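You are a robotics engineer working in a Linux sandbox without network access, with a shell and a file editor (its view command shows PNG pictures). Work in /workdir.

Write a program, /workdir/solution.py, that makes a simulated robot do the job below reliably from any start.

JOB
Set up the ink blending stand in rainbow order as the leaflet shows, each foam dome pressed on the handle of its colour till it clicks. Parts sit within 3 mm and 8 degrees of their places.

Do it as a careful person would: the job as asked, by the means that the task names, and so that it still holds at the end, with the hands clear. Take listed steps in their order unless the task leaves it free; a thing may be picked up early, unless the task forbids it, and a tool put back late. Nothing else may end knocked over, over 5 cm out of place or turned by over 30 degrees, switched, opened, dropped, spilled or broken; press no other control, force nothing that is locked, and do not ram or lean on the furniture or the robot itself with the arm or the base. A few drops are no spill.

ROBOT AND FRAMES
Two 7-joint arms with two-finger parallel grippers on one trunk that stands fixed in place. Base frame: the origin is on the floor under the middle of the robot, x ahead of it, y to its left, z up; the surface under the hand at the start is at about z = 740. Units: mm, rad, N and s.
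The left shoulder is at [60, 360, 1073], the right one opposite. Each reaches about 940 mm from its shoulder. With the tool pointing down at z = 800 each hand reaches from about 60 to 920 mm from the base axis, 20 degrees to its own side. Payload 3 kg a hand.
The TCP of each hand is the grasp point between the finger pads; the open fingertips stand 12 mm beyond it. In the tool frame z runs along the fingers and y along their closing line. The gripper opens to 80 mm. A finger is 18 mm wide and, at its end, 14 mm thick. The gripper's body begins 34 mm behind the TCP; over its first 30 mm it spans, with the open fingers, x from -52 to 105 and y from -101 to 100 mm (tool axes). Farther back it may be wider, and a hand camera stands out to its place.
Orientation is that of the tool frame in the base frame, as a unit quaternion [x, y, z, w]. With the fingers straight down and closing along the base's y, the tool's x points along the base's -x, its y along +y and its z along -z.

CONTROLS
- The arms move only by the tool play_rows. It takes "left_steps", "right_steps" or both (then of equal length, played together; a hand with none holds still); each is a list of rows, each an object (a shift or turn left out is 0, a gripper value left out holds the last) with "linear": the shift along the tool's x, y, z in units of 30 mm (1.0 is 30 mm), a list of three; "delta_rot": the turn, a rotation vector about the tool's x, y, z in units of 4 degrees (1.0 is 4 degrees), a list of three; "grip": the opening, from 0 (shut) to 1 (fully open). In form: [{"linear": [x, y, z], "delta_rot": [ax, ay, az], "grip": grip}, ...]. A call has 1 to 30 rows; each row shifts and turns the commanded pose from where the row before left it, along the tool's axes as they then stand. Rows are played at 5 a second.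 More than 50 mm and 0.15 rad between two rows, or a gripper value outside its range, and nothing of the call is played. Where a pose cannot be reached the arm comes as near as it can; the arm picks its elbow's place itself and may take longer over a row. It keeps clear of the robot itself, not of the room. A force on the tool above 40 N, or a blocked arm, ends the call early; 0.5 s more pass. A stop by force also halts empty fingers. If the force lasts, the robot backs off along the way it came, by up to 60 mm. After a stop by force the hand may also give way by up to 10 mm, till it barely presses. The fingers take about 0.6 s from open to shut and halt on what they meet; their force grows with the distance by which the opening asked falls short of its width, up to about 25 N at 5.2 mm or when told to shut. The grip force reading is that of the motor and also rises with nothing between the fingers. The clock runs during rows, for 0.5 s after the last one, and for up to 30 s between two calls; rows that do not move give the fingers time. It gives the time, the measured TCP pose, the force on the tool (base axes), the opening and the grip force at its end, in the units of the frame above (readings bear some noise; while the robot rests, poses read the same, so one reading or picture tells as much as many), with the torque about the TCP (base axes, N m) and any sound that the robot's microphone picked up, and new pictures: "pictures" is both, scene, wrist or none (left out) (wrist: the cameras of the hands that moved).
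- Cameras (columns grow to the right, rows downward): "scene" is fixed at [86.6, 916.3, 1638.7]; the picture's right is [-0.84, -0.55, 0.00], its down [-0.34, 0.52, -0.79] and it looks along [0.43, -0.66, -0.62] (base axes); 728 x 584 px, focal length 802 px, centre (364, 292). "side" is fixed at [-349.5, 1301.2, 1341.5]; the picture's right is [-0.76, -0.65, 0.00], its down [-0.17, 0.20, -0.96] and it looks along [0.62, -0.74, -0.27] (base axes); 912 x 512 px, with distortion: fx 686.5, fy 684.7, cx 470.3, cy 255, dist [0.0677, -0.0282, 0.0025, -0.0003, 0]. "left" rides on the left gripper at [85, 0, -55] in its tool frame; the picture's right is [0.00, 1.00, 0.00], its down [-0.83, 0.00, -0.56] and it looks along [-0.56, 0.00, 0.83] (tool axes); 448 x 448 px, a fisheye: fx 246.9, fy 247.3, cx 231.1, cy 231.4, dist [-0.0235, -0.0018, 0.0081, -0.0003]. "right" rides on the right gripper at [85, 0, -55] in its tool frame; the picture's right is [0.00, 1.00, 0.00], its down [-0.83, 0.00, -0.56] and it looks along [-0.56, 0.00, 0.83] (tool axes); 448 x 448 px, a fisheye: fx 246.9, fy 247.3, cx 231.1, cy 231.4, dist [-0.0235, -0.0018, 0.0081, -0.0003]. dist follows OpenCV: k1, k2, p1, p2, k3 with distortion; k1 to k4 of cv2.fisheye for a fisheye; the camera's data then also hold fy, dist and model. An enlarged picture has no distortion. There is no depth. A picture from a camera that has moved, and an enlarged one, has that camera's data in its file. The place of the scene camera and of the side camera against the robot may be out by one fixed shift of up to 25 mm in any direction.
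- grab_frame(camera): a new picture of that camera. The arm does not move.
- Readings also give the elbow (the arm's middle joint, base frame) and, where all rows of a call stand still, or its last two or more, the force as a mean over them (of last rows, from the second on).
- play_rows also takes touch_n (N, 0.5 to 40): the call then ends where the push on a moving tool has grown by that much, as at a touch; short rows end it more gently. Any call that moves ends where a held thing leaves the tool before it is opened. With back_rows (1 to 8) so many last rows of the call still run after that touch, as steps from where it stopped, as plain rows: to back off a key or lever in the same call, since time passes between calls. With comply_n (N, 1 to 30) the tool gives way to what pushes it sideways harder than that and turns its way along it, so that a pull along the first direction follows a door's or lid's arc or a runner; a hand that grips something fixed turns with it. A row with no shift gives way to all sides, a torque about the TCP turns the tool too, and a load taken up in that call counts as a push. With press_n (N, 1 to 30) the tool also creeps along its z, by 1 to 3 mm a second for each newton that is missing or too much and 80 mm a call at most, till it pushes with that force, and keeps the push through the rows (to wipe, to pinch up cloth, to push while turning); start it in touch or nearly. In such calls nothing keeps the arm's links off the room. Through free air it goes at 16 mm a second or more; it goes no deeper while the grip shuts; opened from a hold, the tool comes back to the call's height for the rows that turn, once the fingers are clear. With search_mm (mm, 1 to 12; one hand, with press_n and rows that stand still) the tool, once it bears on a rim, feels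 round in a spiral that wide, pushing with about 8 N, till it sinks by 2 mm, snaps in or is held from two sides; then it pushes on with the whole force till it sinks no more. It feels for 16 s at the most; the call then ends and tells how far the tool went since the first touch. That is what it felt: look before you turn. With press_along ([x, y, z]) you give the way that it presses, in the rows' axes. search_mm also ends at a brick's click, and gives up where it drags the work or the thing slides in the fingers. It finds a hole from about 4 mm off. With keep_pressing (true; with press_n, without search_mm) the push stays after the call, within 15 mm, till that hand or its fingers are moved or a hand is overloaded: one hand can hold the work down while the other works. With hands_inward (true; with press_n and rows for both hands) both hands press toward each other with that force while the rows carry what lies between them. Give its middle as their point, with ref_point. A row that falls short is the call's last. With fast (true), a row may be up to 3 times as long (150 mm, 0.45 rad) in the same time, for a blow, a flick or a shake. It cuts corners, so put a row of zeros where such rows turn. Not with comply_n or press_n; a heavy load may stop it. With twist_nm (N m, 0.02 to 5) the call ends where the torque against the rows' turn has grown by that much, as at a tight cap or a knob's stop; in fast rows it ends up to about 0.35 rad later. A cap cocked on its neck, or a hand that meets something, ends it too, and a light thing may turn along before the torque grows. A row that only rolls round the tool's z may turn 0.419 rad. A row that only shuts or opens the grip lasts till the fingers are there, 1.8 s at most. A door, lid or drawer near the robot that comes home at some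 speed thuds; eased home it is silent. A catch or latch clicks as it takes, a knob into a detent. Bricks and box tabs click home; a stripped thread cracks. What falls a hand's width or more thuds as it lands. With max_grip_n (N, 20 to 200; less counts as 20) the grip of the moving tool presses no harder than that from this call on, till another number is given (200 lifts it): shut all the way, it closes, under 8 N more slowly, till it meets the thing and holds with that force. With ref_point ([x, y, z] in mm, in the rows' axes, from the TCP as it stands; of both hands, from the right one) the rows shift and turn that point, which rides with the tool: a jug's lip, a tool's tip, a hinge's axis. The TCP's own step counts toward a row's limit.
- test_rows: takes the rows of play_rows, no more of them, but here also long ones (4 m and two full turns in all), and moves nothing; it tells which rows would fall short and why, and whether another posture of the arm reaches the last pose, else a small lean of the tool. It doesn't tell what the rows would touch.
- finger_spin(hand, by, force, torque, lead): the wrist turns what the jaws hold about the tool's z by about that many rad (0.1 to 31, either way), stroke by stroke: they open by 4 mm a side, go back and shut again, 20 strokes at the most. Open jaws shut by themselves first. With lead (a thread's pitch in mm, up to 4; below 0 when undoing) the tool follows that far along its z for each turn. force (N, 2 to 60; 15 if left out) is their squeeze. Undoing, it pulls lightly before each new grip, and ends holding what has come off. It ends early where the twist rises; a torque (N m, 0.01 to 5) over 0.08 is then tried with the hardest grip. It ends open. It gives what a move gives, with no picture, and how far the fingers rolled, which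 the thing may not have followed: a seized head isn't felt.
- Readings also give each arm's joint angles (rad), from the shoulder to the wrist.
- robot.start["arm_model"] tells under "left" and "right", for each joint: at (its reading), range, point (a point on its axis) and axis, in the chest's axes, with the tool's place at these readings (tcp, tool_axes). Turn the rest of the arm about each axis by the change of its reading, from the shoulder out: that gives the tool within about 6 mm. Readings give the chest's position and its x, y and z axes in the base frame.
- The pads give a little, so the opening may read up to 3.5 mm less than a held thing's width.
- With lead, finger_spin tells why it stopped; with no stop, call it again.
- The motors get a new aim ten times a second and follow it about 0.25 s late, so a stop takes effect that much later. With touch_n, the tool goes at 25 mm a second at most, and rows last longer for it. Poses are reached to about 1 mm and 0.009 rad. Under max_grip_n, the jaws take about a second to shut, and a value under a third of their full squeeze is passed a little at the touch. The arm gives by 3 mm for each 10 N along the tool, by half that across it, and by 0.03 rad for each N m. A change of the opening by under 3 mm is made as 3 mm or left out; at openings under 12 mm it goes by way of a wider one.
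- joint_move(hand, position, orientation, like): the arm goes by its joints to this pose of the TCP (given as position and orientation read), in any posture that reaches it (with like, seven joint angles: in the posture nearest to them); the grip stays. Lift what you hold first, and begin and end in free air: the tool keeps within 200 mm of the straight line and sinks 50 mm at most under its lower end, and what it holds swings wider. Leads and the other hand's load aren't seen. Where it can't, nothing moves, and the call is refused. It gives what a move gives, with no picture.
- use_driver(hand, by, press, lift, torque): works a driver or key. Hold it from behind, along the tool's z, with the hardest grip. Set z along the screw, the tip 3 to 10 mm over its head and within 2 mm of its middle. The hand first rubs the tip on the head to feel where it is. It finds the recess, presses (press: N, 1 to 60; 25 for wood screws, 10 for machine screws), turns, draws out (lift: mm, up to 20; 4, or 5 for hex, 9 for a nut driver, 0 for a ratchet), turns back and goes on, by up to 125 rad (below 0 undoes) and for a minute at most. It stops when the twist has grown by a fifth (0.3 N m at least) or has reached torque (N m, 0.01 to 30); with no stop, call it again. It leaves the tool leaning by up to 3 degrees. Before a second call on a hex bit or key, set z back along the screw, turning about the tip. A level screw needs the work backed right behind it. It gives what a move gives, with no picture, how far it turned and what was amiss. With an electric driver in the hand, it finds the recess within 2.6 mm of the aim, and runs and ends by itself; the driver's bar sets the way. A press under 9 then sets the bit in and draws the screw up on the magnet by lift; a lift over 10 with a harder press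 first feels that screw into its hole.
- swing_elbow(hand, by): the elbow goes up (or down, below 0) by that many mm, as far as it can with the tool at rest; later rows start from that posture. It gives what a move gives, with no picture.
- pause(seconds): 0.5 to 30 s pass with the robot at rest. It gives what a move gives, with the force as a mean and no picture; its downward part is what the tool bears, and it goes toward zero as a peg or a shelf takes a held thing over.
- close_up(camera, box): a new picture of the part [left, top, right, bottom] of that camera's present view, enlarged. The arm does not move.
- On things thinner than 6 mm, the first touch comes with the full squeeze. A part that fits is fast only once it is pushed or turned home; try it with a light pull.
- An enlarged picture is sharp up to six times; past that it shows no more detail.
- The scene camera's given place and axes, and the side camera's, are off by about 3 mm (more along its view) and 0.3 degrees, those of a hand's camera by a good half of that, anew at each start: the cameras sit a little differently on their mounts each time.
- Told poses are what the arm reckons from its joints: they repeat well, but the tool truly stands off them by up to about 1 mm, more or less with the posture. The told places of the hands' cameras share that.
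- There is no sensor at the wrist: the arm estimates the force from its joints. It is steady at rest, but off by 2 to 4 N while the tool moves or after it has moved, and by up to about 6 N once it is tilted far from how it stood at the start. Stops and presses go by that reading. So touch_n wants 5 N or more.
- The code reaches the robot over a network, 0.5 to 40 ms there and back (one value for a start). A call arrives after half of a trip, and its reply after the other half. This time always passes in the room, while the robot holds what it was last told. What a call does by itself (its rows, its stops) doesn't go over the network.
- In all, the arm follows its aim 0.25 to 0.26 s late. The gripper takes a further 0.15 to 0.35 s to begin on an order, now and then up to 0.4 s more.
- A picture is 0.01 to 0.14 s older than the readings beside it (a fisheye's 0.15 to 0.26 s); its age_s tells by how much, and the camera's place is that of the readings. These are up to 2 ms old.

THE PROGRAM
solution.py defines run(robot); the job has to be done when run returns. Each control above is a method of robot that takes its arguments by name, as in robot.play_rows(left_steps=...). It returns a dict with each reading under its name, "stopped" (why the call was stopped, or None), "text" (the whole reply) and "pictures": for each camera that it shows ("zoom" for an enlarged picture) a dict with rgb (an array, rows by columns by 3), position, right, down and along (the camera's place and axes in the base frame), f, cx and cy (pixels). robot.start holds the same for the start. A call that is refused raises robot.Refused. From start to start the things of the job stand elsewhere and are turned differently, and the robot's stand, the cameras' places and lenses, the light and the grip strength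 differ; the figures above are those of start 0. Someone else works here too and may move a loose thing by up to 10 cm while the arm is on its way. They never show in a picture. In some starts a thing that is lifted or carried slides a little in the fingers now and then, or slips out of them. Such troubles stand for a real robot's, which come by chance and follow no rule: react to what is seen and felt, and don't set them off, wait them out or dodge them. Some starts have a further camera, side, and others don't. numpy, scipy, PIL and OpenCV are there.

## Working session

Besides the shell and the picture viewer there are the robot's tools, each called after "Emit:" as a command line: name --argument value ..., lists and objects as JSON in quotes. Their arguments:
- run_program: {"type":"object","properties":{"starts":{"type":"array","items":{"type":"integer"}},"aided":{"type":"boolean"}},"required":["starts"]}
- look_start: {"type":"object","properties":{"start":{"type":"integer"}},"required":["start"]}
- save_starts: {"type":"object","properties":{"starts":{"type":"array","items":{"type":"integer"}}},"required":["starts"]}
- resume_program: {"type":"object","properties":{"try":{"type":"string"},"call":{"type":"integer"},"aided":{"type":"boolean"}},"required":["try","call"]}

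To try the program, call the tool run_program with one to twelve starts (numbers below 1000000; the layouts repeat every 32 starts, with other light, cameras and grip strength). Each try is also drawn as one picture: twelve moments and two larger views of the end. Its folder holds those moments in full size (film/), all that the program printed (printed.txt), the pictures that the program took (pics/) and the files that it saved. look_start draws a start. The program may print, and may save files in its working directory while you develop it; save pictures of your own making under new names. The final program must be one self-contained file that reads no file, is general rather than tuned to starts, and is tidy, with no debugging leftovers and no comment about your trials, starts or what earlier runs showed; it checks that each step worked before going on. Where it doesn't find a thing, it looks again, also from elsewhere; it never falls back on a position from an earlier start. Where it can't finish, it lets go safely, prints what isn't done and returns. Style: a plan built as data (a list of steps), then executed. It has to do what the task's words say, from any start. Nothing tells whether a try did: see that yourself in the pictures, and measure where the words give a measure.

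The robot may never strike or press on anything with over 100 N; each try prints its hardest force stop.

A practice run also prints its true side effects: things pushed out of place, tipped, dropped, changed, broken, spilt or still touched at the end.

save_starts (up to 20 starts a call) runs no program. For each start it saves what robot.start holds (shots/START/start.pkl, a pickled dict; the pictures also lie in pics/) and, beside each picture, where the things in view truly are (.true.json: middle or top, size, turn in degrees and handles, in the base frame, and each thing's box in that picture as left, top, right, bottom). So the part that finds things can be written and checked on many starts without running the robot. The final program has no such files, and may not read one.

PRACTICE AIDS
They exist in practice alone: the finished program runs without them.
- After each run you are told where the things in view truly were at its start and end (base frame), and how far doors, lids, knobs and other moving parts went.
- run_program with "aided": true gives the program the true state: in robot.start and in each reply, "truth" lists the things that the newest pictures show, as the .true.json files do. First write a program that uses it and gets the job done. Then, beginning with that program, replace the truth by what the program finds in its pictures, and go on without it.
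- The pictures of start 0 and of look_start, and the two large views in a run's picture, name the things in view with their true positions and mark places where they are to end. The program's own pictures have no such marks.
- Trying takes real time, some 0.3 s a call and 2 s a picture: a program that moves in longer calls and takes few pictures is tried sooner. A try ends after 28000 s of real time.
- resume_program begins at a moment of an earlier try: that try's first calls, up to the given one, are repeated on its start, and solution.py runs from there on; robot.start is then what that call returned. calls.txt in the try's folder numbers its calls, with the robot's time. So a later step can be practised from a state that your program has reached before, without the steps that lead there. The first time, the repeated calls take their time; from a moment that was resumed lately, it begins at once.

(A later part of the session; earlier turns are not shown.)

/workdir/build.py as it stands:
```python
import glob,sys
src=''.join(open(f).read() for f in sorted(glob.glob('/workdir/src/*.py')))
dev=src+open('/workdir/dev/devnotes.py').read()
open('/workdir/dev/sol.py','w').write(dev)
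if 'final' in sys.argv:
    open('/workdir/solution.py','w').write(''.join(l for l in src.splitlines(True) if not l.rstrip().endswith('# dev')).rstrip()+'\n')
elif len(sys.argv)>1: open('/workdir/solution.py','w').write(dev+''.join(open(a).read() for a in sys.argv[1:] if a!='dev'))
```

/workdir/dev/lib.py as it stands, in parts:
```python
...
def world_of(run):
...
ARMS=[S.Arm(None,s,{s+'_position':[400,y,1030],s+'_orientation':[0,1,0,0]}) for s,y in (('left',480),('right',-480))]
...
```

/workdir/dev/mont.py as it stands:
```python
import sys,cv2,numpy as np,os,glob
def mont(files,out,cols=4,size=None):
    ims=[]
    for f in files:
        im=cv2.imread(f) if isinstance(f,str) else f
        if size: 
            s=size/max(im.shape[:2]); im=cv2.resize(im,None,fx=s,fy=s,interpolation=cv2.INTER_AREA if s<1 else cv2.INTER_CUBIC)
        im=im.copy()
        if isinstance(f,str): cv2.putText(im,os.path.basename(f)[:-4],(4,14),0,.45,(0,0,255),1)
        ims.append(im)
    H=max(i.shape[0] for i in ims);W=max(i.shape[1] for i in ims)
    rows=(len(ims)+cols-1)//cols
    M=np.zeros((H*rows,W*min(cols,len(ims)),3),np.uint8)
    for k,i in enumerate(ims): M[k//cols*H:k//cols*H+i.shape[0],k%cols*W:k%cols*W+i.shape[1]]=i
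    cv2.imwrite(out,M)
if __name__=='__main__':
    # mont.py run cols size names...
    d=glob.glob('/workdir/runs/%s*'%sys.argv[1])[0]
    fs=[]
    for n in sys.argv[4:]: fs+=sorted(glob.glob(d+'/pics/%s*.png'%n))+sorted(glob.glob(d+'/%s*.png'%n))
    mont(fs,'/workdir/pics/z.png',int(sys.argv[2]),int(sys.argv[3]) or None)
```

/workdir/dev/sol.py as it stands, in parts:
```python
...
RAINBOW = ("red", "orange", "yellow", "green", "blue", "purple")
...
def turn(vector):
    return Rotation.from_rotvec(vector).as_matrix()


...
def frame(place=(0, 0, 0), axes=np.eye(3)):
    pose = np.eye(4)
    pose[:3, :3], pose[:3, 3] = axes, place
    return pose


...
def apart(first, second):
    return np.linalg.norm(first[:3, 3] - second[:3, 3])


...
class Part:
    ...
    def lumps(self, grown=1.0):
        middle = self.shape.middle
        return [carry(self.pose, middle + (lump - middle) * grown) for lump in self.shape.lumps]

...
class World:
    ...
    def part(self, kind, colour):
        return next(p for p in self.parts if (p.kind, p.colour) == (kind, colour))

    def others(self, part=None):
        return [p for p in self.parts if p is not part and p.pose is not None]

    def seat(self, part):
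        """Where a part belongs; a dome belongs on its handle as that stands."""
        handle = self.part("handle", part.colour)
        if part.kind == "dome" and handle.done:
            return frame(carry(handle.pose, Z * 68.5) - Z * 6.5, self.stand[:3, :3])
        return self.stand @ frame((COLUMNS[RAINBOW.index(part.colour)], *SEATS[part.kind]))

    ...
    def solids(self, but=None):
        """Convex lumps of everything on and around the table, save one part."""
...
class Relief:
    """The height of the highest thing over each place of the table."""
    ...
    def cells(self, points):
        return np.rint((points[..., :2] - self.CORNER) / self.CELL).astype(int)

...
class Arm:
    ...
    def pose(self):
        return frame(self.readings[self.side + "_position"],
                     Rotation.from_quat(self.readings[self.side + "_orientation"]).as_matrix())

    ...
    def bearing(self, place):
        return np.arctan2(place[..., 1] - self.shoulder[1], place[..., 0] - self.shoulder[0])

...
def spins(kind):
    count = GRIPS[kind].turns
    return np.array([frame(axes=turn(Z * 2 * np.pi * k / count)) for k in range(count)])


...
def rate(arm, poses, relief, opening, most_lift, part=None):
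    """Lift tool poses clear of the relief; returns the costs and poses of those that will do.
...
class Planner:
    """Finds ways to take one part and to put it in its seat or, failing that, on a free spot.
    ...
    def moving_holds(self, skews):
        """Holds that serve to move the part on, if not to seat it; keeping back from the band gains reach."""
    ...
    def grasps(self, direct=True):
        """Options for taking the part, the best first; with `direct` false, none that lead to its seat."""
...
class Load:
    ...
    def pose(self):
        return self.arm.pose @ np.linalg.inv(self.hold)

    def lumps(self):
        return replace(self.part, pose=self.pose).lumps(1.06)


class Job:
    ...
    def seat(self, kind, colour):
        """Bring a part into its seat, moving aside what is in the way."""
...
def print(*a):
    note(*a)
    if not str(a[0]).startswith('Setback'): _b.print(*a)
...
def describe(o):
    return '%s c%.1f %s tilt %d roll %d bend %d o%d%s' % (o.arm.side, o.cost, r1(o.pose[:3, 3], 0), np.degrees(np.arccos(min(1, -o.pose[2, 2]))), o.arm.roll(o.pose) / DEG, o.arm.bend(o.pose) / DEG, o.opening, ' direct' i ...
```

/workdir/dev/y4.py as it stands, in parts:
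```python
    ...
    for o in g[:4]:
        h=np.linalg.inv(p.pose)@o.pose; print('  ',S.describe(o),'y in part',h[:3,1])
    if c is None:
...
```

```bash
cd /workdir && cat src/30_world.py; cat runs/026_start106/log.txt | grep -n -i "blue" | head -30
```

```text
# ---------------------------------------------------------------- what is known of the table

BOARD_TOP = TABLE + 9
LEAFLET_WIDTH, LEAFLET_DEPTH, LEAFLET_SLOPE = 420, 150, 1.73
AREA = grid(np.arange(280, 1140, 4), np.arange(-1020, 640, 4), [TABLE])[:, :, 0]
SEATS = {"ink": (-ROW, 10), "handle": (ROW, 8), "dome": (ROW, 70)}   # y and z of a part's base on the stand
SURE = {"ink": 0.38, "handle": 0.52, "dome": 0.68}                # support that tells a part from others of its colour


@dataclass(eq=False)
class Part:
    kind: str
    colour: str
    pose: np.ndarray = None
    done: bool = False          # it sits in its seat
    clicked: bool = False       # a dome that has been pressed home
    studied: bool = False       # its pose comes from pictures from several sides
    hunts: int = 0              # how often it has been searched for in vain
    last_place: np.ndarray = None
    misses: list = field(default_factory=list)

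    @property
    def shape(self):
        return SHAPES[self.kind]

    @property
    def middle(self):
        return carry(self.pose, self.shape.middle)

    def lumps(self, grown=1.0):
        middle = self.shape.middle
        return [carry(self.pose, middle + (lump - middle) * grown) for lump in self.shape.lumps]

    def respun(self, pose, like):
        """A round part's turn about its axis does not show, so it is kept as it is in another pose."""
        return pose if self.kind == "ink" else pointed(frame(pose[:3, 3], like[:3, :3]), unit(pose[:3, 2]))

    def looks(self, pose):
        """The shape and the tint by which the part is made out in a pose; a dome on its head hides its colour."""
        on_its_head = self.kind == "dome" and tilt_of(pose) > 130 * DEG
        return (SHAPES["underside"], "white") if on_its_head else (self.shape, self.colour)

    def leanings(self, pose):
        """Starts for a fit near a pose; a dome's outline is too round to lead from one tilt to another."""
        leans = around(6) * 22 * DEG if self.kind == "dome" else []
        return [pose] + [leant(pose, self.shape.middle, lean) for lean in leans]

    def __str__(self):
        return f"{self.colour} {self.kind}"


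def resting_poses(kind, place, floors):
    """The usual ways in which a part rests at a place, on floors of these heights."""
    shape = SHAPES[kind]
    ways = {"ink": [(0, 15, 90)], "handle": [(0, 360, 360), (83, 20, 360)], "dome": [(0, 360, 360)]}[kind]
    turns = [turn(Z * yaw * DEG) @ turn(Y * tilt * DEG) for tilt, step, last in ways for yaw in range(0, last, step)]
    return [frame((place - axes @ shape.middle) * [1, 1, 0] + Z * (floor - (shape.skin @ axes[2]).min()), axes)
            for axes in turns for floor in floors]


def all_turns(kind):
    """Orientations, evenly spread, in which a part may come to lie after a fall."""
    step = np.pi / 8
    return [turn(Z * yaw) @ turn(Y * tilt) @ turn(Z * spin) for tilt in np.arange(9) * step
            for yaw in np.linspace(0, 2 * np.pi, max(1, round(16 * np.sin(tilt))), endpoint=False)
            for spin in np.arange(4 if kind == "ink" else 1) * step]


def nearest_views(views, point, count):
    seeing = [view for view in views if view.sees(point)]
    return sorted(seeing, key=lambda view: np.linalg.norm(view.eye - point) / view.focal[0])[:count]


class World:
    def __init__(self):
        self.parts = [Part(kind, colour) for kind in SEATS for colour in RAINBOW]
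        self.stand = None
        self.boards = []
        self.leaflet = None
        self.back_wall = self.right_wall = None
        self.bare = None

    def part(self, kind, colour):
        return next(p for p in self.parts if (p.kind, p.colour) == (kind, colour))

    def others(self, part=None):
        return [p for p in self.parts if p is not part and p.pose is not None]

    def seat(self, part):
        """Where a part belongs; a dome belongs on its handle as that stands."""
        handle = self.part("handle", part.colour)
        if part.kind == "dome" and handle.done:
            return frame(carry(handle.pose, Z * 68.5) - Z * 6.5, self.stand[:3, :3])
        return self.stand @ frame((COLUMNS[RAINBOW.index(part.colour)], *SEATS[part.kind]))

    def clear_view(self, view, point, but=None, lumps=()):
        """The view without what lies before a point: wood, these lumps, and all parts but one."""
        distance = np.linalg.norm(point - view.eye)
        cover = [lump for other in self.others(but) for lump in other.lumps(1.06)
                 if np.linalg.norm(lump.mean(0) - view.eye) < distance and np.linalg.norm(other.middle - point) < 170]
        return view.hiding(cover + list(lumps), self.in_wood)

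    def find_room(self, views):
        """Walls, leaflet, boards and the bare stretches of the table."""
        (light, colourful, wood), seen = mosaic(
            views, lambda v: (np.log(v.rgb.mean(-1) + 0.02), v.hsv[..., 1], v.mask("board")), AREA)
        self.bare = (colourful < 0.18) & (light > -0.9) & (seen > 0.3)
        xs, ys = AREA[:, 0, 0], AREA[0, :, 1]
        rise = np.zeros_like(light)
        rise[1:-1] = np.clip(light[2:] - light[:-2], -0.15, 0.15) * (xs[1:-1, None] > 740) * self.bare[2:]
        self.leaflet = best_rectangle(rise, AREA, (8, LEAFLET_WIDTH), 20, np.arange(-12, 13) * DEG)[1]

        def groove(profile, places, first, last):
            depth = np.minimum(np.roll(profile, 5), np.roll(profile, -5)) - profile
            return places[np.argmax(np.where((places > first) & (places < last), depth, -9))]

        beside = (np.abs(ys - self.leaflet[1, 3]) > 300) & (ys > -700) & (ys < 450)
        self.back_wall = groove(np.median(light[:, beside], 1), xs, self.leaflet[0, 3] + LEAFLET_DEPTH, 1115)
        self.right_wall = groove(np.median(light[(xs > 400) & (xs < 950)], 0), ys, -995, -620)
        self.boards = []
        for _ in range(2):
            score, pose = best_rectangle(wood, AREA, (222, 228), 14, np.arange(-45, 45, 1.5) * DEG)
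            if score > 0.25:
                self.boards.append(self.fit_board(pose, nearest_views(views, pose[:3, 3], 4)))
                wood = wood * (np.linalg.norm(AREA - pose[:3, 3], axis=-1) > 160)

    @staticmethod
    def fit_board(pose, views):
        """Kind and pose of a board; one that shows dark holes is a rack with rails."""
        holes = np.array([[x, y, 24] for x, y in product(RAILS, (-68, 0, 68))])
        poses = [pose @ frame(axes=quarter) for quarter in quarter_turns()]
        places = np.array([carry(p, np.vstack([holes, holes + Y * 24])) for p in poses])
        value = mosaic(views, lambda v: [v.hsv[..., 2]], places)[0][0]
        shade = value[:, :6].mean(1) / np.median(value[:, 6:])
        kind = "rack" if shade.min() < 0.74 else "board"
        return kind, fit(SHAPES[kind], "board", poses[shade.argmin()], views, (8, 5, 3, 2.5), ON_TABLE)[0]

    def find_stand(self, views):
        """Look for the stand anywhere in the views; tell whether it was found."""
        places = AREA + Z * 20
        (wood,), seen = mosaic(views, lambda v: [v.mask("stand")], places)
        evidence = (wood - 0.3) * np.minimum(seen * 5, 1)
        pose = best_rectangle(evidence, places, (332, 132), 16, np.arange(0, 180, 2) * DEG)[1]
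        poses = [pose, pose @ frame(axes=turn(Z * np.pi))]
        if self.stand is None:
            rows = np.array([carry(p, [[x, ROW, 28] for x in COLUMNS]) for p in poses])
            pose = poses[mosaic(views, lambda v: [v.rgb.mean(-1)], rows)[0][0].mean(1).argmin()]
        else:
            pose = max(poses, key=lambda p: p[:3, 0] @ self.stand[:3, 0])
        pose = fit(SHAPES["stand"], "stand", pose, views, (10, 6, 4, 3), ON_TABLE)[0]
        found = self.fit_stand(nearest_views(views, pose[:3, 3], 4) or views, pose)  # dev
        note("    wide stand", r1(self.dbg[0][:3, 3]), "sup", r1(self.dbg[1], 2), "x", r1(self.dbg[2]), found)  # dev
        return found  # dev
        return self.fit_stand(nearest_views(views, pose[:3, 3], 4) or views, pose)

    def fit_stand(self, views, guess):
        """Take the stand's pose from the marks on its top; tell whether they are there.

        Where parts hide all but its long edges, these cannot place it and only confirm the guess.
        """
        marks, guess = SHAPES["marks"], at_height(guess, TABLE)
        near, slid = (fit_marks(marks, start, views) for start in (guess, slide_onto_marks(marks, guess, views, 8)))
        pose, support, (crosswise, _) = slid if slid[2].sum() > 1.2 * near[2].sum() else near
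        self.dbg = (pose, support, crosswise)  # dev
        if support < 0.52 or abs(pose[2, 3] - TABLE) > 5:
            return False
        if crosswise < 9 and self.stand is not None:
            return abs(carry(np.linalg.inv(self.stand), pose[:3, 3])[1]) < 4
        self.move_stand(pose)
        return True

    def move_stand(self, pose):
        pose = frame(pose[:3, 3], turn(Z * np.arctan2(pose[1, 0], pose[0, 0])))
        for part in self.parts:
            if part.done:
                part.pose = pose @ np.linalg.inv(self.stand) @ part.pose
        self.stand = pose

    def without_known(self, views, colours):
        """The views without the known parts of these colours."""
        known = [lump for part in self.others() if part.colour in colours for lump in part.lumps(1.2)]
        return [view.hiding(known) for view in views]

    def find_parts(self, wanted, views):
        """Look for these parts, resting as usual, anywhere in the views; those that are not found get no pose.

        Returns the places where their colours show, the plainest first.
        """
        for part in wanted:
            part.pose, part.studied = None, False
        colours = sorted({part.colour for part in wanted})
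        views = self.without_known(views, colours)
        levels = np.array([mosaic(views, lambda v: [v.mask(c) for c in colours], AREA + Z * height)[0]
                           for height in (12, 24, 38, 58)])
        floor, in_front, places = self.floor_height(AREA), ~self.behind_leaflet(AREA), []
        for colour, votes in zip(colours, levels.swapaxes(0, 1)):
            votes = np.max([cv2.GaussianBlur(v, (0, 0), 1.8) - cv2.GaussianBlur(v, (0, 0), 14) for v in votes], 0)
            finds = []
            for i, j in peaks_of(votes * in_front, 0.17):
                near = floor[max(i - 5, 0):i + 6, max(j - 5, 0):j + 6]
                floors = {near.min(), min(near.max(), BOARD_TOP)}
                places.append(AREA[i, j] + Z * 25)
                chosen = nearest_views(views, places[-1], 4)
                for part in wanted:
                    if part.colour == colour and chosen:
                        extent = np.array([1, 1, 0]) * (28 if part.kind == "handle" else 17.5)
                        rests = resting_poses(part.kind, AREA[i, j], floors)
                        start = search(part.shape, colour, rests, extent, chosen)[0]
                        finds.append((*fit(part.shape, colour, start, chosen, (5, 4, 3, 2), LOOSE), part))
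            for pose, support, part in sorted(finds, key=lambda find: -find[1]):
                middle = carry(pose, part.shape.middle)
                taken = any(other.colour == colour and other.shape.depth(carry(np.linalg.inv(other.pose), middle)) > -7
                            for other in self.others())
                if part.pose is None and support > SURE[part.kind] and not taken:
                    part.pose = pose
        return places

    def find_rings(self, views):
        """The places where a dome seems to lie on its head."""
        evidence = white_rings(self.without_known(views, RAINBOW), AREA + Z * 27) * ~self.behind_leaflet(AREA)
        return [AREA[peak] + Z * 25 for peak in peaks_of(evidence, 0.4)]

    def find_upset(self, part, views, place):
        """Look for a part that may lie any way up near a place, in views from several sides."""
        part.pose, finds = None, [(None, 0.0)]
        views = [self.clear_view(view, place) for view in self.without_known(views, [part.colour])]
        steps = np.arange(-54, 55, 3)
        cells = place * [1, 1, 0] + grid(steps, steps, np.arange(TABLE + 2, TABLE + 100, 3)).reshape(len(steps), -1, 3)
        shares = [sample(view.mask(part.colour) * view.open, view.project(cells)) / len(views) for view in views]
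        weight = np.sum(shares, 0) ** 8
        if np.sum(weight) > 10:
            centre = np.average(cells.reshape(-1, 3), 0, weight.ravel())
            finds.append(fit_any_way_up(part.shape, part.colour, all_turns(part.kind), centre, views))
        if part.kind == "dome" and views:
            rests = [frame((*place[:2], TABLE + height), DOWN) for height in range(23, 60, 7)]
            start = search(SHAPES["underside"], "white", rests, (28, 28, 0), views)[0]
            finds.append(fit(SHAPES["underside"], "white", start, views, (5, 4) + FINE, LOOSE))
        pose, support = max(finds, key=lambda find: find[1])
        self.dbg = finds  # dev
        part.pose, part.studied = (pose, True) if support > 0.55 else (None, False)

    def is_seated(self, part, slack=1.0):
        """Whether a part sits in its seat; a dome that has clicked cannot sit askew, however it looks."""
        error = np.linalg.inv(self.seat(part)) @ part.pose
        yaw = abs(wrap(4 * np.arctan2(error[1, 0], error[0, 0]))) / 4 if part.kind == "ink" else 0
        rise = {"ink": 2.5, "handle": 3.0, "dome": 4.2}[part.kind]
        shares = (np.linalg.norm(error[:2, 3]) / 3, abs(error[2, 3]) / rise, max(tilt_of(error), yaw) / (7 * DEG))
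        return max(shares) < (4 if part.clicked else slack)

    def loose_near(self, point, radius, but):
        """The parts that are not in their seats and lie near a point, the nearest first."""
        distances = {part: np.linalg.norm((part.middle - point)[:2]) for part in self.others(but) if not part.done}
        return sorted((part for part in distances if distances[part] < radius), key=distances.get)

    def behind_leaflet(self, places):
        local = carry(np.linalg.inv(self.leaflet), places)
        return (local[..., 0] > 5) & (np.abs(local[..., 1]) < LEAFLET_WIDTH / 2)

    def floor_height(self, places):
        """Height of the table, a board, a rail or the stand under these places."""
        height = np.full(places.shape[:-1], TABLE)
        for kind, pose in self.boards + [("stand", self.stand)]:
            local = carry(np.linalg.inv(pose), places)[..., :2]
            for lump in SHAPES[kind].lumps:
                over = box_depth(local, lump.min(0)[:2], lump.max(0)[:2]) > 0
                height[over] = np.maximum(height[over], TABLE + lump[:, 2].max())
        return height

    def in_wood(self, points):
        """Which points lie in the stand or in a rail."""
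        height = self.floor_height(points)
        return (height > BOARD_TOP + 1) & (points[..., 2] < height + 0.5)

    def things(self, but=None):
        """Convex lumps of the boards, the stand and all parts but one."""
        wood = [carry(at_height(pose, TABLE), lump) for kind, pose in self.boards + [("stand", self.stand)]
                for lump in SHAPES[kind].lumps]
        return wood + [lump for other in self.others(but) for lump in other.lumps()]

    def solids(self, but=None):
        """Convex lumps of everything on and around the table, save one part."""
        half = LEAFLET_WIDTH / 2 + 2
        leaflet = [carry(self.leaflet, box_skin((x, -half, 0), (240, half, (x + 4) * LEAFLET_SLOPE), 999))
                   for x in range(0, LEAFLET_DEPTH, 3)]
        walls = [box_skin((self.back_wall - 6, -1200, 0), (1300, 900, 2000), 9999),
                 box_skin((0, -1200, 0), (1300, self.right_wall + 6, 2000), 9999)]
        return self.things(but) + leaflet + walls


class Relief:
    """The height of the highest thing over each place of the table."""
    CORNER, CELL, SIZE = np.array([0, -1200]), 1.5, (850, 1400)

    def __init__(self, lumps):
        self.heights = np.full(self.SIZE, TABLE, np.float32)
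        self.widened = {}
        for lump in sorted(lumps, key=lambda lump: lump[:, 2].max()):
            outline = cv2.convexHull(self.cells(lump)[:, ::-1].astype(np.int32))
            cv2.fillConvexPoly(self.heights, outline, max(lump[:, 2].max(), TABLE))

    def cells(self, points):
        return np.rint((points[..., :2] - self.CORNER) / self.CELL).astype(int)

    def overlap(self, points, margin):
        """How far each set of points has to rise to clear everything within `margin` to its sides."""
        if margin not in self.widened:
            disc = cv2.getStructuringElement(cv2.MORPH_ELLIPSE, (2 * round(margin / self.CELL) + 1,) * 2)
            self.widened[margin] = cv2.dilate(self.heights, disc)
        heights = self.widened[margin].take(self.cells(points) @ [self.SIZE[1], 1], mode="clip")
        return (heights - points[..., 2]).max(-1)

55:blue ink  t 153.0 q3 [-0.4, 0.1] real 270
57:    seen blue ink [922.2, -480.4, 739.0] tilt 1.1 sup 1.0 moved 0.8
59:    seen blue ink [923.4, -479.7, 737.7] tilt 2.7 sup 0.73 moved 1.9
60:    studied blue ink [929.0, -480.0, 749.0] 3 sup [0.98] ([921.2, -480.8, 752.5], [-0.01, -0.0, 1.0])
62:    seen blue ink [922.7, -480.1, 739.0] tilt 1.5 sup 1.0 moved 2.1
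76:blue ink  t 219.8 q3 [-0.4, -0.2] real 372
77:    seen blue ink [921.7, -481.0, 740.1] tilt 0.2 sup 1.0 moved 1.7
141:blue handle  t 429.2 q3 [-0.0, -0.0] real 807
143:    seen blue handle [677.8, 119.5, 747.6] tilt 0.5 sup 0.87 moved 4.9
145:    seen blue handle [676.6, 120.3, 747.7] tilt 0.9 sup 0.85 moved 1.5
153:    result blue handle True [-0.5, 0.1, -0.4] tilt 0.5 sup 0.94
237:blue dome  t 651.6 q3 [-0.1, 0.1] real 1079
239:    seen blue dome [858.8, 281.5, 740.7] tilt 0.8 sup 1.0 moved 3.7
241:    seen blue dome [858.3, 281.5, 740.0] tilt 0.0 sup 1.0 moved 0.9
246:blue dome  t 690.7 q3 [0.4, -0.2] real 1133
248:    seen blue dome [447.7, -158.3, 740.4] tilt 0.1 sup 1.0 moved 2.0
250:    seen blue dome [447.4, -158.5, 740.0] tilt 0.0 sup 1.0 moved 0.5
259:    result blue dome True [0.8, -0.6, 1.9] tilt 0.0 sup 1.0
288:    result blue dome True [0.3, -0.3, 0.7] tilt 0.0 sup 1.0
291:blue ink  t 776.8 q3 [-0.1, 0.1] real 1263
292:    seen blue ink [920.9, -480.8, 740.3] tilt 0.2 sup 1.0 moved 0.9
294:    seen blue ink [922.7, -480.1, 739.0] tilt 1.3 sup 1.0 moved 2.3
295:blue ink  t 791.6 q3 [-0.1, 0.3] real 1290
296:    seen blue ink [920.9, -480.8, 740.5] tilt 0.1 sup 1.0 moved 2.4
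298:    seen blue ink [922.6, -479.7, 738.9] tilt 1.2 sup 1.0 moved 2.6
299:Not done: blue ink
```

```bash
cd /workdir && python3 build.py && cat > dev/y6.py <<'EOF'
from lib import *
import time
r='026_start106'
W=world_of(r); p=W.part('ink','blue')
for q in W.parts:
    if q.kind=='ink' and q is not p and S.RAINBOW.index(q.colour)<4: q.pose=W.seat(q); q.done=True
print(p.pose, W.leaflet, W.back_wall, W.right_wall)
for q in W.others(p):
    if S.apart(q.pose,p.pose)<300: print(q,q.pose[:3,3])
print([(k,b[:3,3]) for k,b in W.boards], W.stand[:3,3])
yaw=np.arctan2(p.pose[1,0],p.pose[0,0]); print('yaw',yaw/S.DEG, 'bearing', ARMS[1].bearing(p.pose[:3,3])/S.DEG)
p.pose=S.frame((922,-480.5,740),S.turn(S.Z*yaw))
t=time.time(); g=S.Planner(W,ARMS,p).grasps(); print(len(g),time.time()-t)
for o in g[:8]:
    h=np.linalg.inv(p.pose)@o.pose; print('  ',S.describe(o),'y in part',h[:3,1], h[:3,3])
R=S.Relief(W.solids())
img=np.clip((R.heights-740)*4,0,255).astype(np.uint8)
c=R.cells(p.pose[:3,3])
crop=img[c[0]-150:c[0]+150,c[1]-150:c[1]+150]
cv2.imwrite('/workdir/pics/rel.png',cv2.resize(crop[::-1,::-1],None,fx=2.5,fy=2.5,interpolation=cv2.INTER_NEAREST))
EOF
cd dev && python3 y6.py; sed -n 50,78p ../runs/026_start106/log.txt
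```

```text
[[   0.56   -0.82   -0.1   922.17]
 [   0.83    0.56   -0.01 -479.03]
 [   0.07   -0.08    0.99  738.34]
 [   0.      0.      0.      1.  ]] [[   1.      0.02    0.    820.  ]
 [  -0.02    1.      0.   -188.  ]
 [   0.      0.      1.    740.  ]
 [   0.      0.      0.      1.  ]] 1032.0 -828.0
[('board', array([ 662.95, -499.47,  740.  ])), ('rack', array([666.55, 121.85, 740.  ]))] [ 625.27 -188.66  737.32]
yaw 56.13251422392669 bearing -7.8607723214493905
0 2.38559627532959
    place seatings right c1.4 [592.0, -216.0, 781.0] tilt 0 roll 29 bend 24 o0
    hold [0.1, 0.3, 26.2] [-0.2, 0.3, 26.4] axis [0.8, -0.0] was [-0.1, 0.2, 26.8] sup 0.9 w 35.3
    place seatings right c1.4 [591.0, -217.0, 782.0] tilt 0 roll 29 bend 24 o0
    down nudge 0 [-0.2, -0.5, 0.1] F [0.1, -0.6, 0.0] click False w 35.3 lift 5.4
    result green ink True [-0.1, 0.8, 0.4] tilt 0.6 sup 1.0
blue ink  t 153.0 q3 [-0.4, 0.1] real 270
    grasp right c17.7 [915.0, -484.0, 764.0] tilt 36 roll 12 bend 27 o53
    seen blue ink [922.2, -480.4, 739.0] tilt 1.1 sup 1.0 moved 0.8
    grasp right c18.5 [916.0, -485.0, 762.0] tilt 36 roll 10 bend 32 o53
    seen blue ink [923.4, -479.7, 737.7] tilt 2.7 sup 0.73 moved 1.9
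    studied blue ink [929.0, -480.0, 749.0] 3 sup [0.98] ([921.2, -480.8, 752.5], [-0.01, -0.0, 1.0])
    grasp right c18.6 [915.0, -485.0, 763.0] tilt 37 roll 11 bend 31 o53
    seen blue ink [922.7, -480.1, 739.0] tilt 1.5 sup 1.0 moved 2.1
purple ink  t 188.7 q3 [-0.4, 0.2] real 326
    grasp right c1.0 [616.0, -521.0, 775.0] tilt 5 roll -3 bend 19 o48 direct
    seen purple ink [618.0, -521.4, 748.5] tilt 0.6 sup 1.0 moved 0.6
    grasp right c0.3 [618.0, -521.0, 776.0] tilt 0 roll -3 bend 26 o48 direct
    seen purple ink [617.8, -521.6, 748.6] tilt 0.3 sup 1.0 moved 0.3
    shut 35.3 35.8 at [0.0, 0.0, 0.2]
    hold [0.1, 0.2, 27.0] [-0.2, 0.1, 27.2] axis [0.9, -0.1] was [0.0, 0.1, 27.2] sup 0.77 w 35.3
    place seatings right c0.9 [591.0, -321.0, 777.0] tilt 0 roll -49 bend 23 o0
    place seatings right c0.1 [591.0, -321.0, 777.0] tilt 0 roll -49 bend 23 o0
    hold [0.7, 0.0, 26.9] [0.3, 0.0, 27.2] axis [0.3, -0.2] was [-0.2, 0.1, 27.2] sup 0.77 w 35.3
    place seatings right c0.0 [591.0, -321.0, 777.0] tilt 0 roll -49 bend 22 o0
    down nudge 0 [0.1, -0.6, 0.2] F [-0.1, 0.7, 0.5] click False w 35.3 lift 0.0
    result purple ink True [0.1, 0.1, 0.6] tilt 0.3 sup 1.0
blue ink  t 219.8 q3 [-0.4, -0.2] real 372
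    seen blue ink [921.7, -481.0, 740.1] tilt 0.2 sup 1.0 moved 1.7
red handle  t 225.8 q3 [-0.4, -0.3] real 525
```

```bash
cd /workdir && cat > dev/y7.py <<'EOF'
from lib import *
import time
from itertools import product
r='026_start106'
W=world_of(r); p=W.part('ink','blue')
for q in W.parts:
    if q.kind=='ink' and q is not p and S.RAINBOW.index(q.colour)<4: q.pose=W.seat(q); q.done=True
yaw=np.arctan2(p.pose[1,0],p.pose[0,0])
p.pose=S.frame((922,-480.5,740),S.turn(S.Z*yaw))
P=S.Planner(W,ARMS,p); own=S.Relief(p.lumps()); turned=p.pose@S.spins('ink')
arm=ARMS[1]
for roll in (0,-8,8,-15,15,-22,22,-30,30):
    row=[]
    for skew in (-45,-38,-32,-26,-20,-10,0,10,20,26,32,38):
        n=0;best=99
        for hold,opening,most,extra in P.moving_holds([(skew,roll)]):
            c,poses=S.rate(arm,turned@hold,P.relief,opening,most,own)
            n+=len(c); best=min(best,c.min(initial=99))
        row.append('%2d/%4.1f'%(n,best) if n else '   -   ')
    print('%3d'%roll,' '.join(row))
EOF
cd dev && python3 y7.py; grep -n "blue ink" -A12 ../runs/*start42/log.txt | head -40
```

```text
  0    -       -       -       -       -       -       -       -       -       -       -       -   
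 -8    -       -       -       -       -       -       -       -       -       -       -       -   
  8    -       -       -       -       -       -       -       -       -       -       -       -   
-15    -       -       -       -       -       -       -       -       -       -       -       -   
 15    -       -       -       -       -       -       -       -       -       -       -       -   
-22    -       -       -       -       -       -       -       -       -       -       -       -   
 22    -       -       -       -       -       -       -       -       -       -       -       -   
-30    -       -       -       -       -       -       -       -       -       -       -       -   
 30    -       -       -       -       -       -       -       -       -       -       -       -   
56:blue ink  t 148.5 q3 [-0.4, 0.1] real 256
57-    grasp right c17.2 [915.0, -483.0, 765.0] tilt 33 roll 12 bend 29 o54
58:    seen blue ink [923.3, -479.1, 739.6] tilt 1.0 sup 1.0 moved 0.7
59-    grasp right c17.6 [916.0, -484.0, 764.0] tilt 37 roll 11 bend 28 o54
60:    seen blue ink [922.6, -480.3, 739.3] tilt 4.1 sup 0.83 moved 1.4
61-    shut 36.2 44.4 at [0.6, -0.1, 1.4]
62-    hold [8.6, 4.5, 27.2] [11.9, 4.3, 25.1] axis [-41.9, -6.5] was [9.7, 2.5, 24.9] sup 0.97 w 36.2
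63-    place standings None
64:Setback: there is no place for the blue ink as it is held
65-    hold [9.1, 4.5, 26.6] [10.9, 4.5, 25.4] axis [-41.9, -6.2] was [11.9, 4.3, 25.1] sup 1.0 w 36.2
66-    place standings None
67:Setback: there is no place for the blue ink as it is held
68-    hold [9.1, 4.5, 26.4] [10.2, 4.5, 25.7] axis [-41.8, -6.0] was [10.9, 4.5, 25.4] sup 1.0 w 36.2
69-    place standings None
70:Setback: there is no place for the blue ink as it is held
71-    hold [9.0, 4.5, 26.6] [9.9, 4.5, 26.0] axis [-41.7, -6.0] was [10.2, 4.5, 25.7] sup 1.0 w 36.2
72-    ! t 190.2 stopped in row 12 (right hand): the force on the tool changed by as much as was asked {} [2.3, -0.8, -0.5]
73:blue ink  t 193.1 q3 [-0.4, -0.0] real 338
74:    studied blue ink [436.0, -287.0, 755.0] 3 sup [0.78] ([436.2, -285.8, 752.3], [0.04, -0.03, 1.0])
75-    grasp right c2.1 [437.0, -286.0, 767.0] tilt 2 roll 85 bend 8 o48 direct
76:    seen blue ink [436.5, -285.0, 740.0] tilt 0.4 sup 1.0 moved 1.0
77-    grasp right c1.7 [437.0, -285.0, 767.0] tilt 0 roll 84 bend 5 o48 direct
78:    seen blue ink [436.5, -285.3, 740.0] tilt 0.3 sup 1.0 moved 0.3
79-    shut 34.9 45.1 at [0.2, 0.1, -0.2]
80-    hold [0.2, -0.6, 26.9] [-0.0, -0.6, 27.0] axis [0.0, 0.1] was [-0.1, 0.1, 26.8] sup 1.0 w 34.9
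81-    place seatings right c2.0 [590.0, -268.0, 782.0] tilt 0 roll 34 bend 23 o0
82-    place seatings right c1.2 [591.0, -268.0, 782.0] tilt 0 roll 34 bend 23 o0
83-    hold [0.1, -0.5, 26.8] [-0.0, -0.5, 26.9] axis [0.2, 0.3] was [-0.0, -0.6, 27.0] sup 1.0 w 34.9
84-    place seatings right c1.2 [591.0, -268.0, 782.0] tilt 0 roll 34 bend 23 o0
85-    down nudge 0 [-0.1, 0.9, 0.0] F [1.0, 0.4, 3.1] click False w 34.9 lift 4.8
86:    result blue ink True [-1.1, 0.3, -0.1] tilt 0.5 sup 1.0
87-purple ink  t 239.4 q3 [-0.4, -0.4] real 414
88-    grasp right c2.0 [617.0, -521.0, 776.0] tilt 1 roll -2 bend 24 o48 direct
89-    seen purple ink [618.4, -521.2, 749.1] tilt 0.3 sup 1.0 moved 0.8
90-    grasp right c1.3 [618.0, -521.0, 776.0] tilt 0 roll -3 bend 26 o48 direct
91-    elbow right [305.0, -325.0, 1286.0] [0.3, 0.6, -0.6, 2.1, 0.6, 0.6, -1.1] -> [292.0, -380.0, 1301.0] [0.0, 0.5, -0.3, 2.1, 0.3, 0.5, -0.9] 1.2 0.2 None
92-    seen purple ink [618.0, -521.3, 749.1] tilt 0.3 sup 1.0 moved 0.4
93-    shut 34.9 44.7 at [0.6, 0.3, -0.5]
94-    hold [0.2, -0.4, 26.8] [0.5, -0.4, 26.6] axis [0.1, -0.1] was [0.7, 0.1, 26.5] sup 1.0 w 34.9
95-    place seatings right c2.1 [591.0, -319.0, 781.0] tilt 0 roll 40 bend 22 o0
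```

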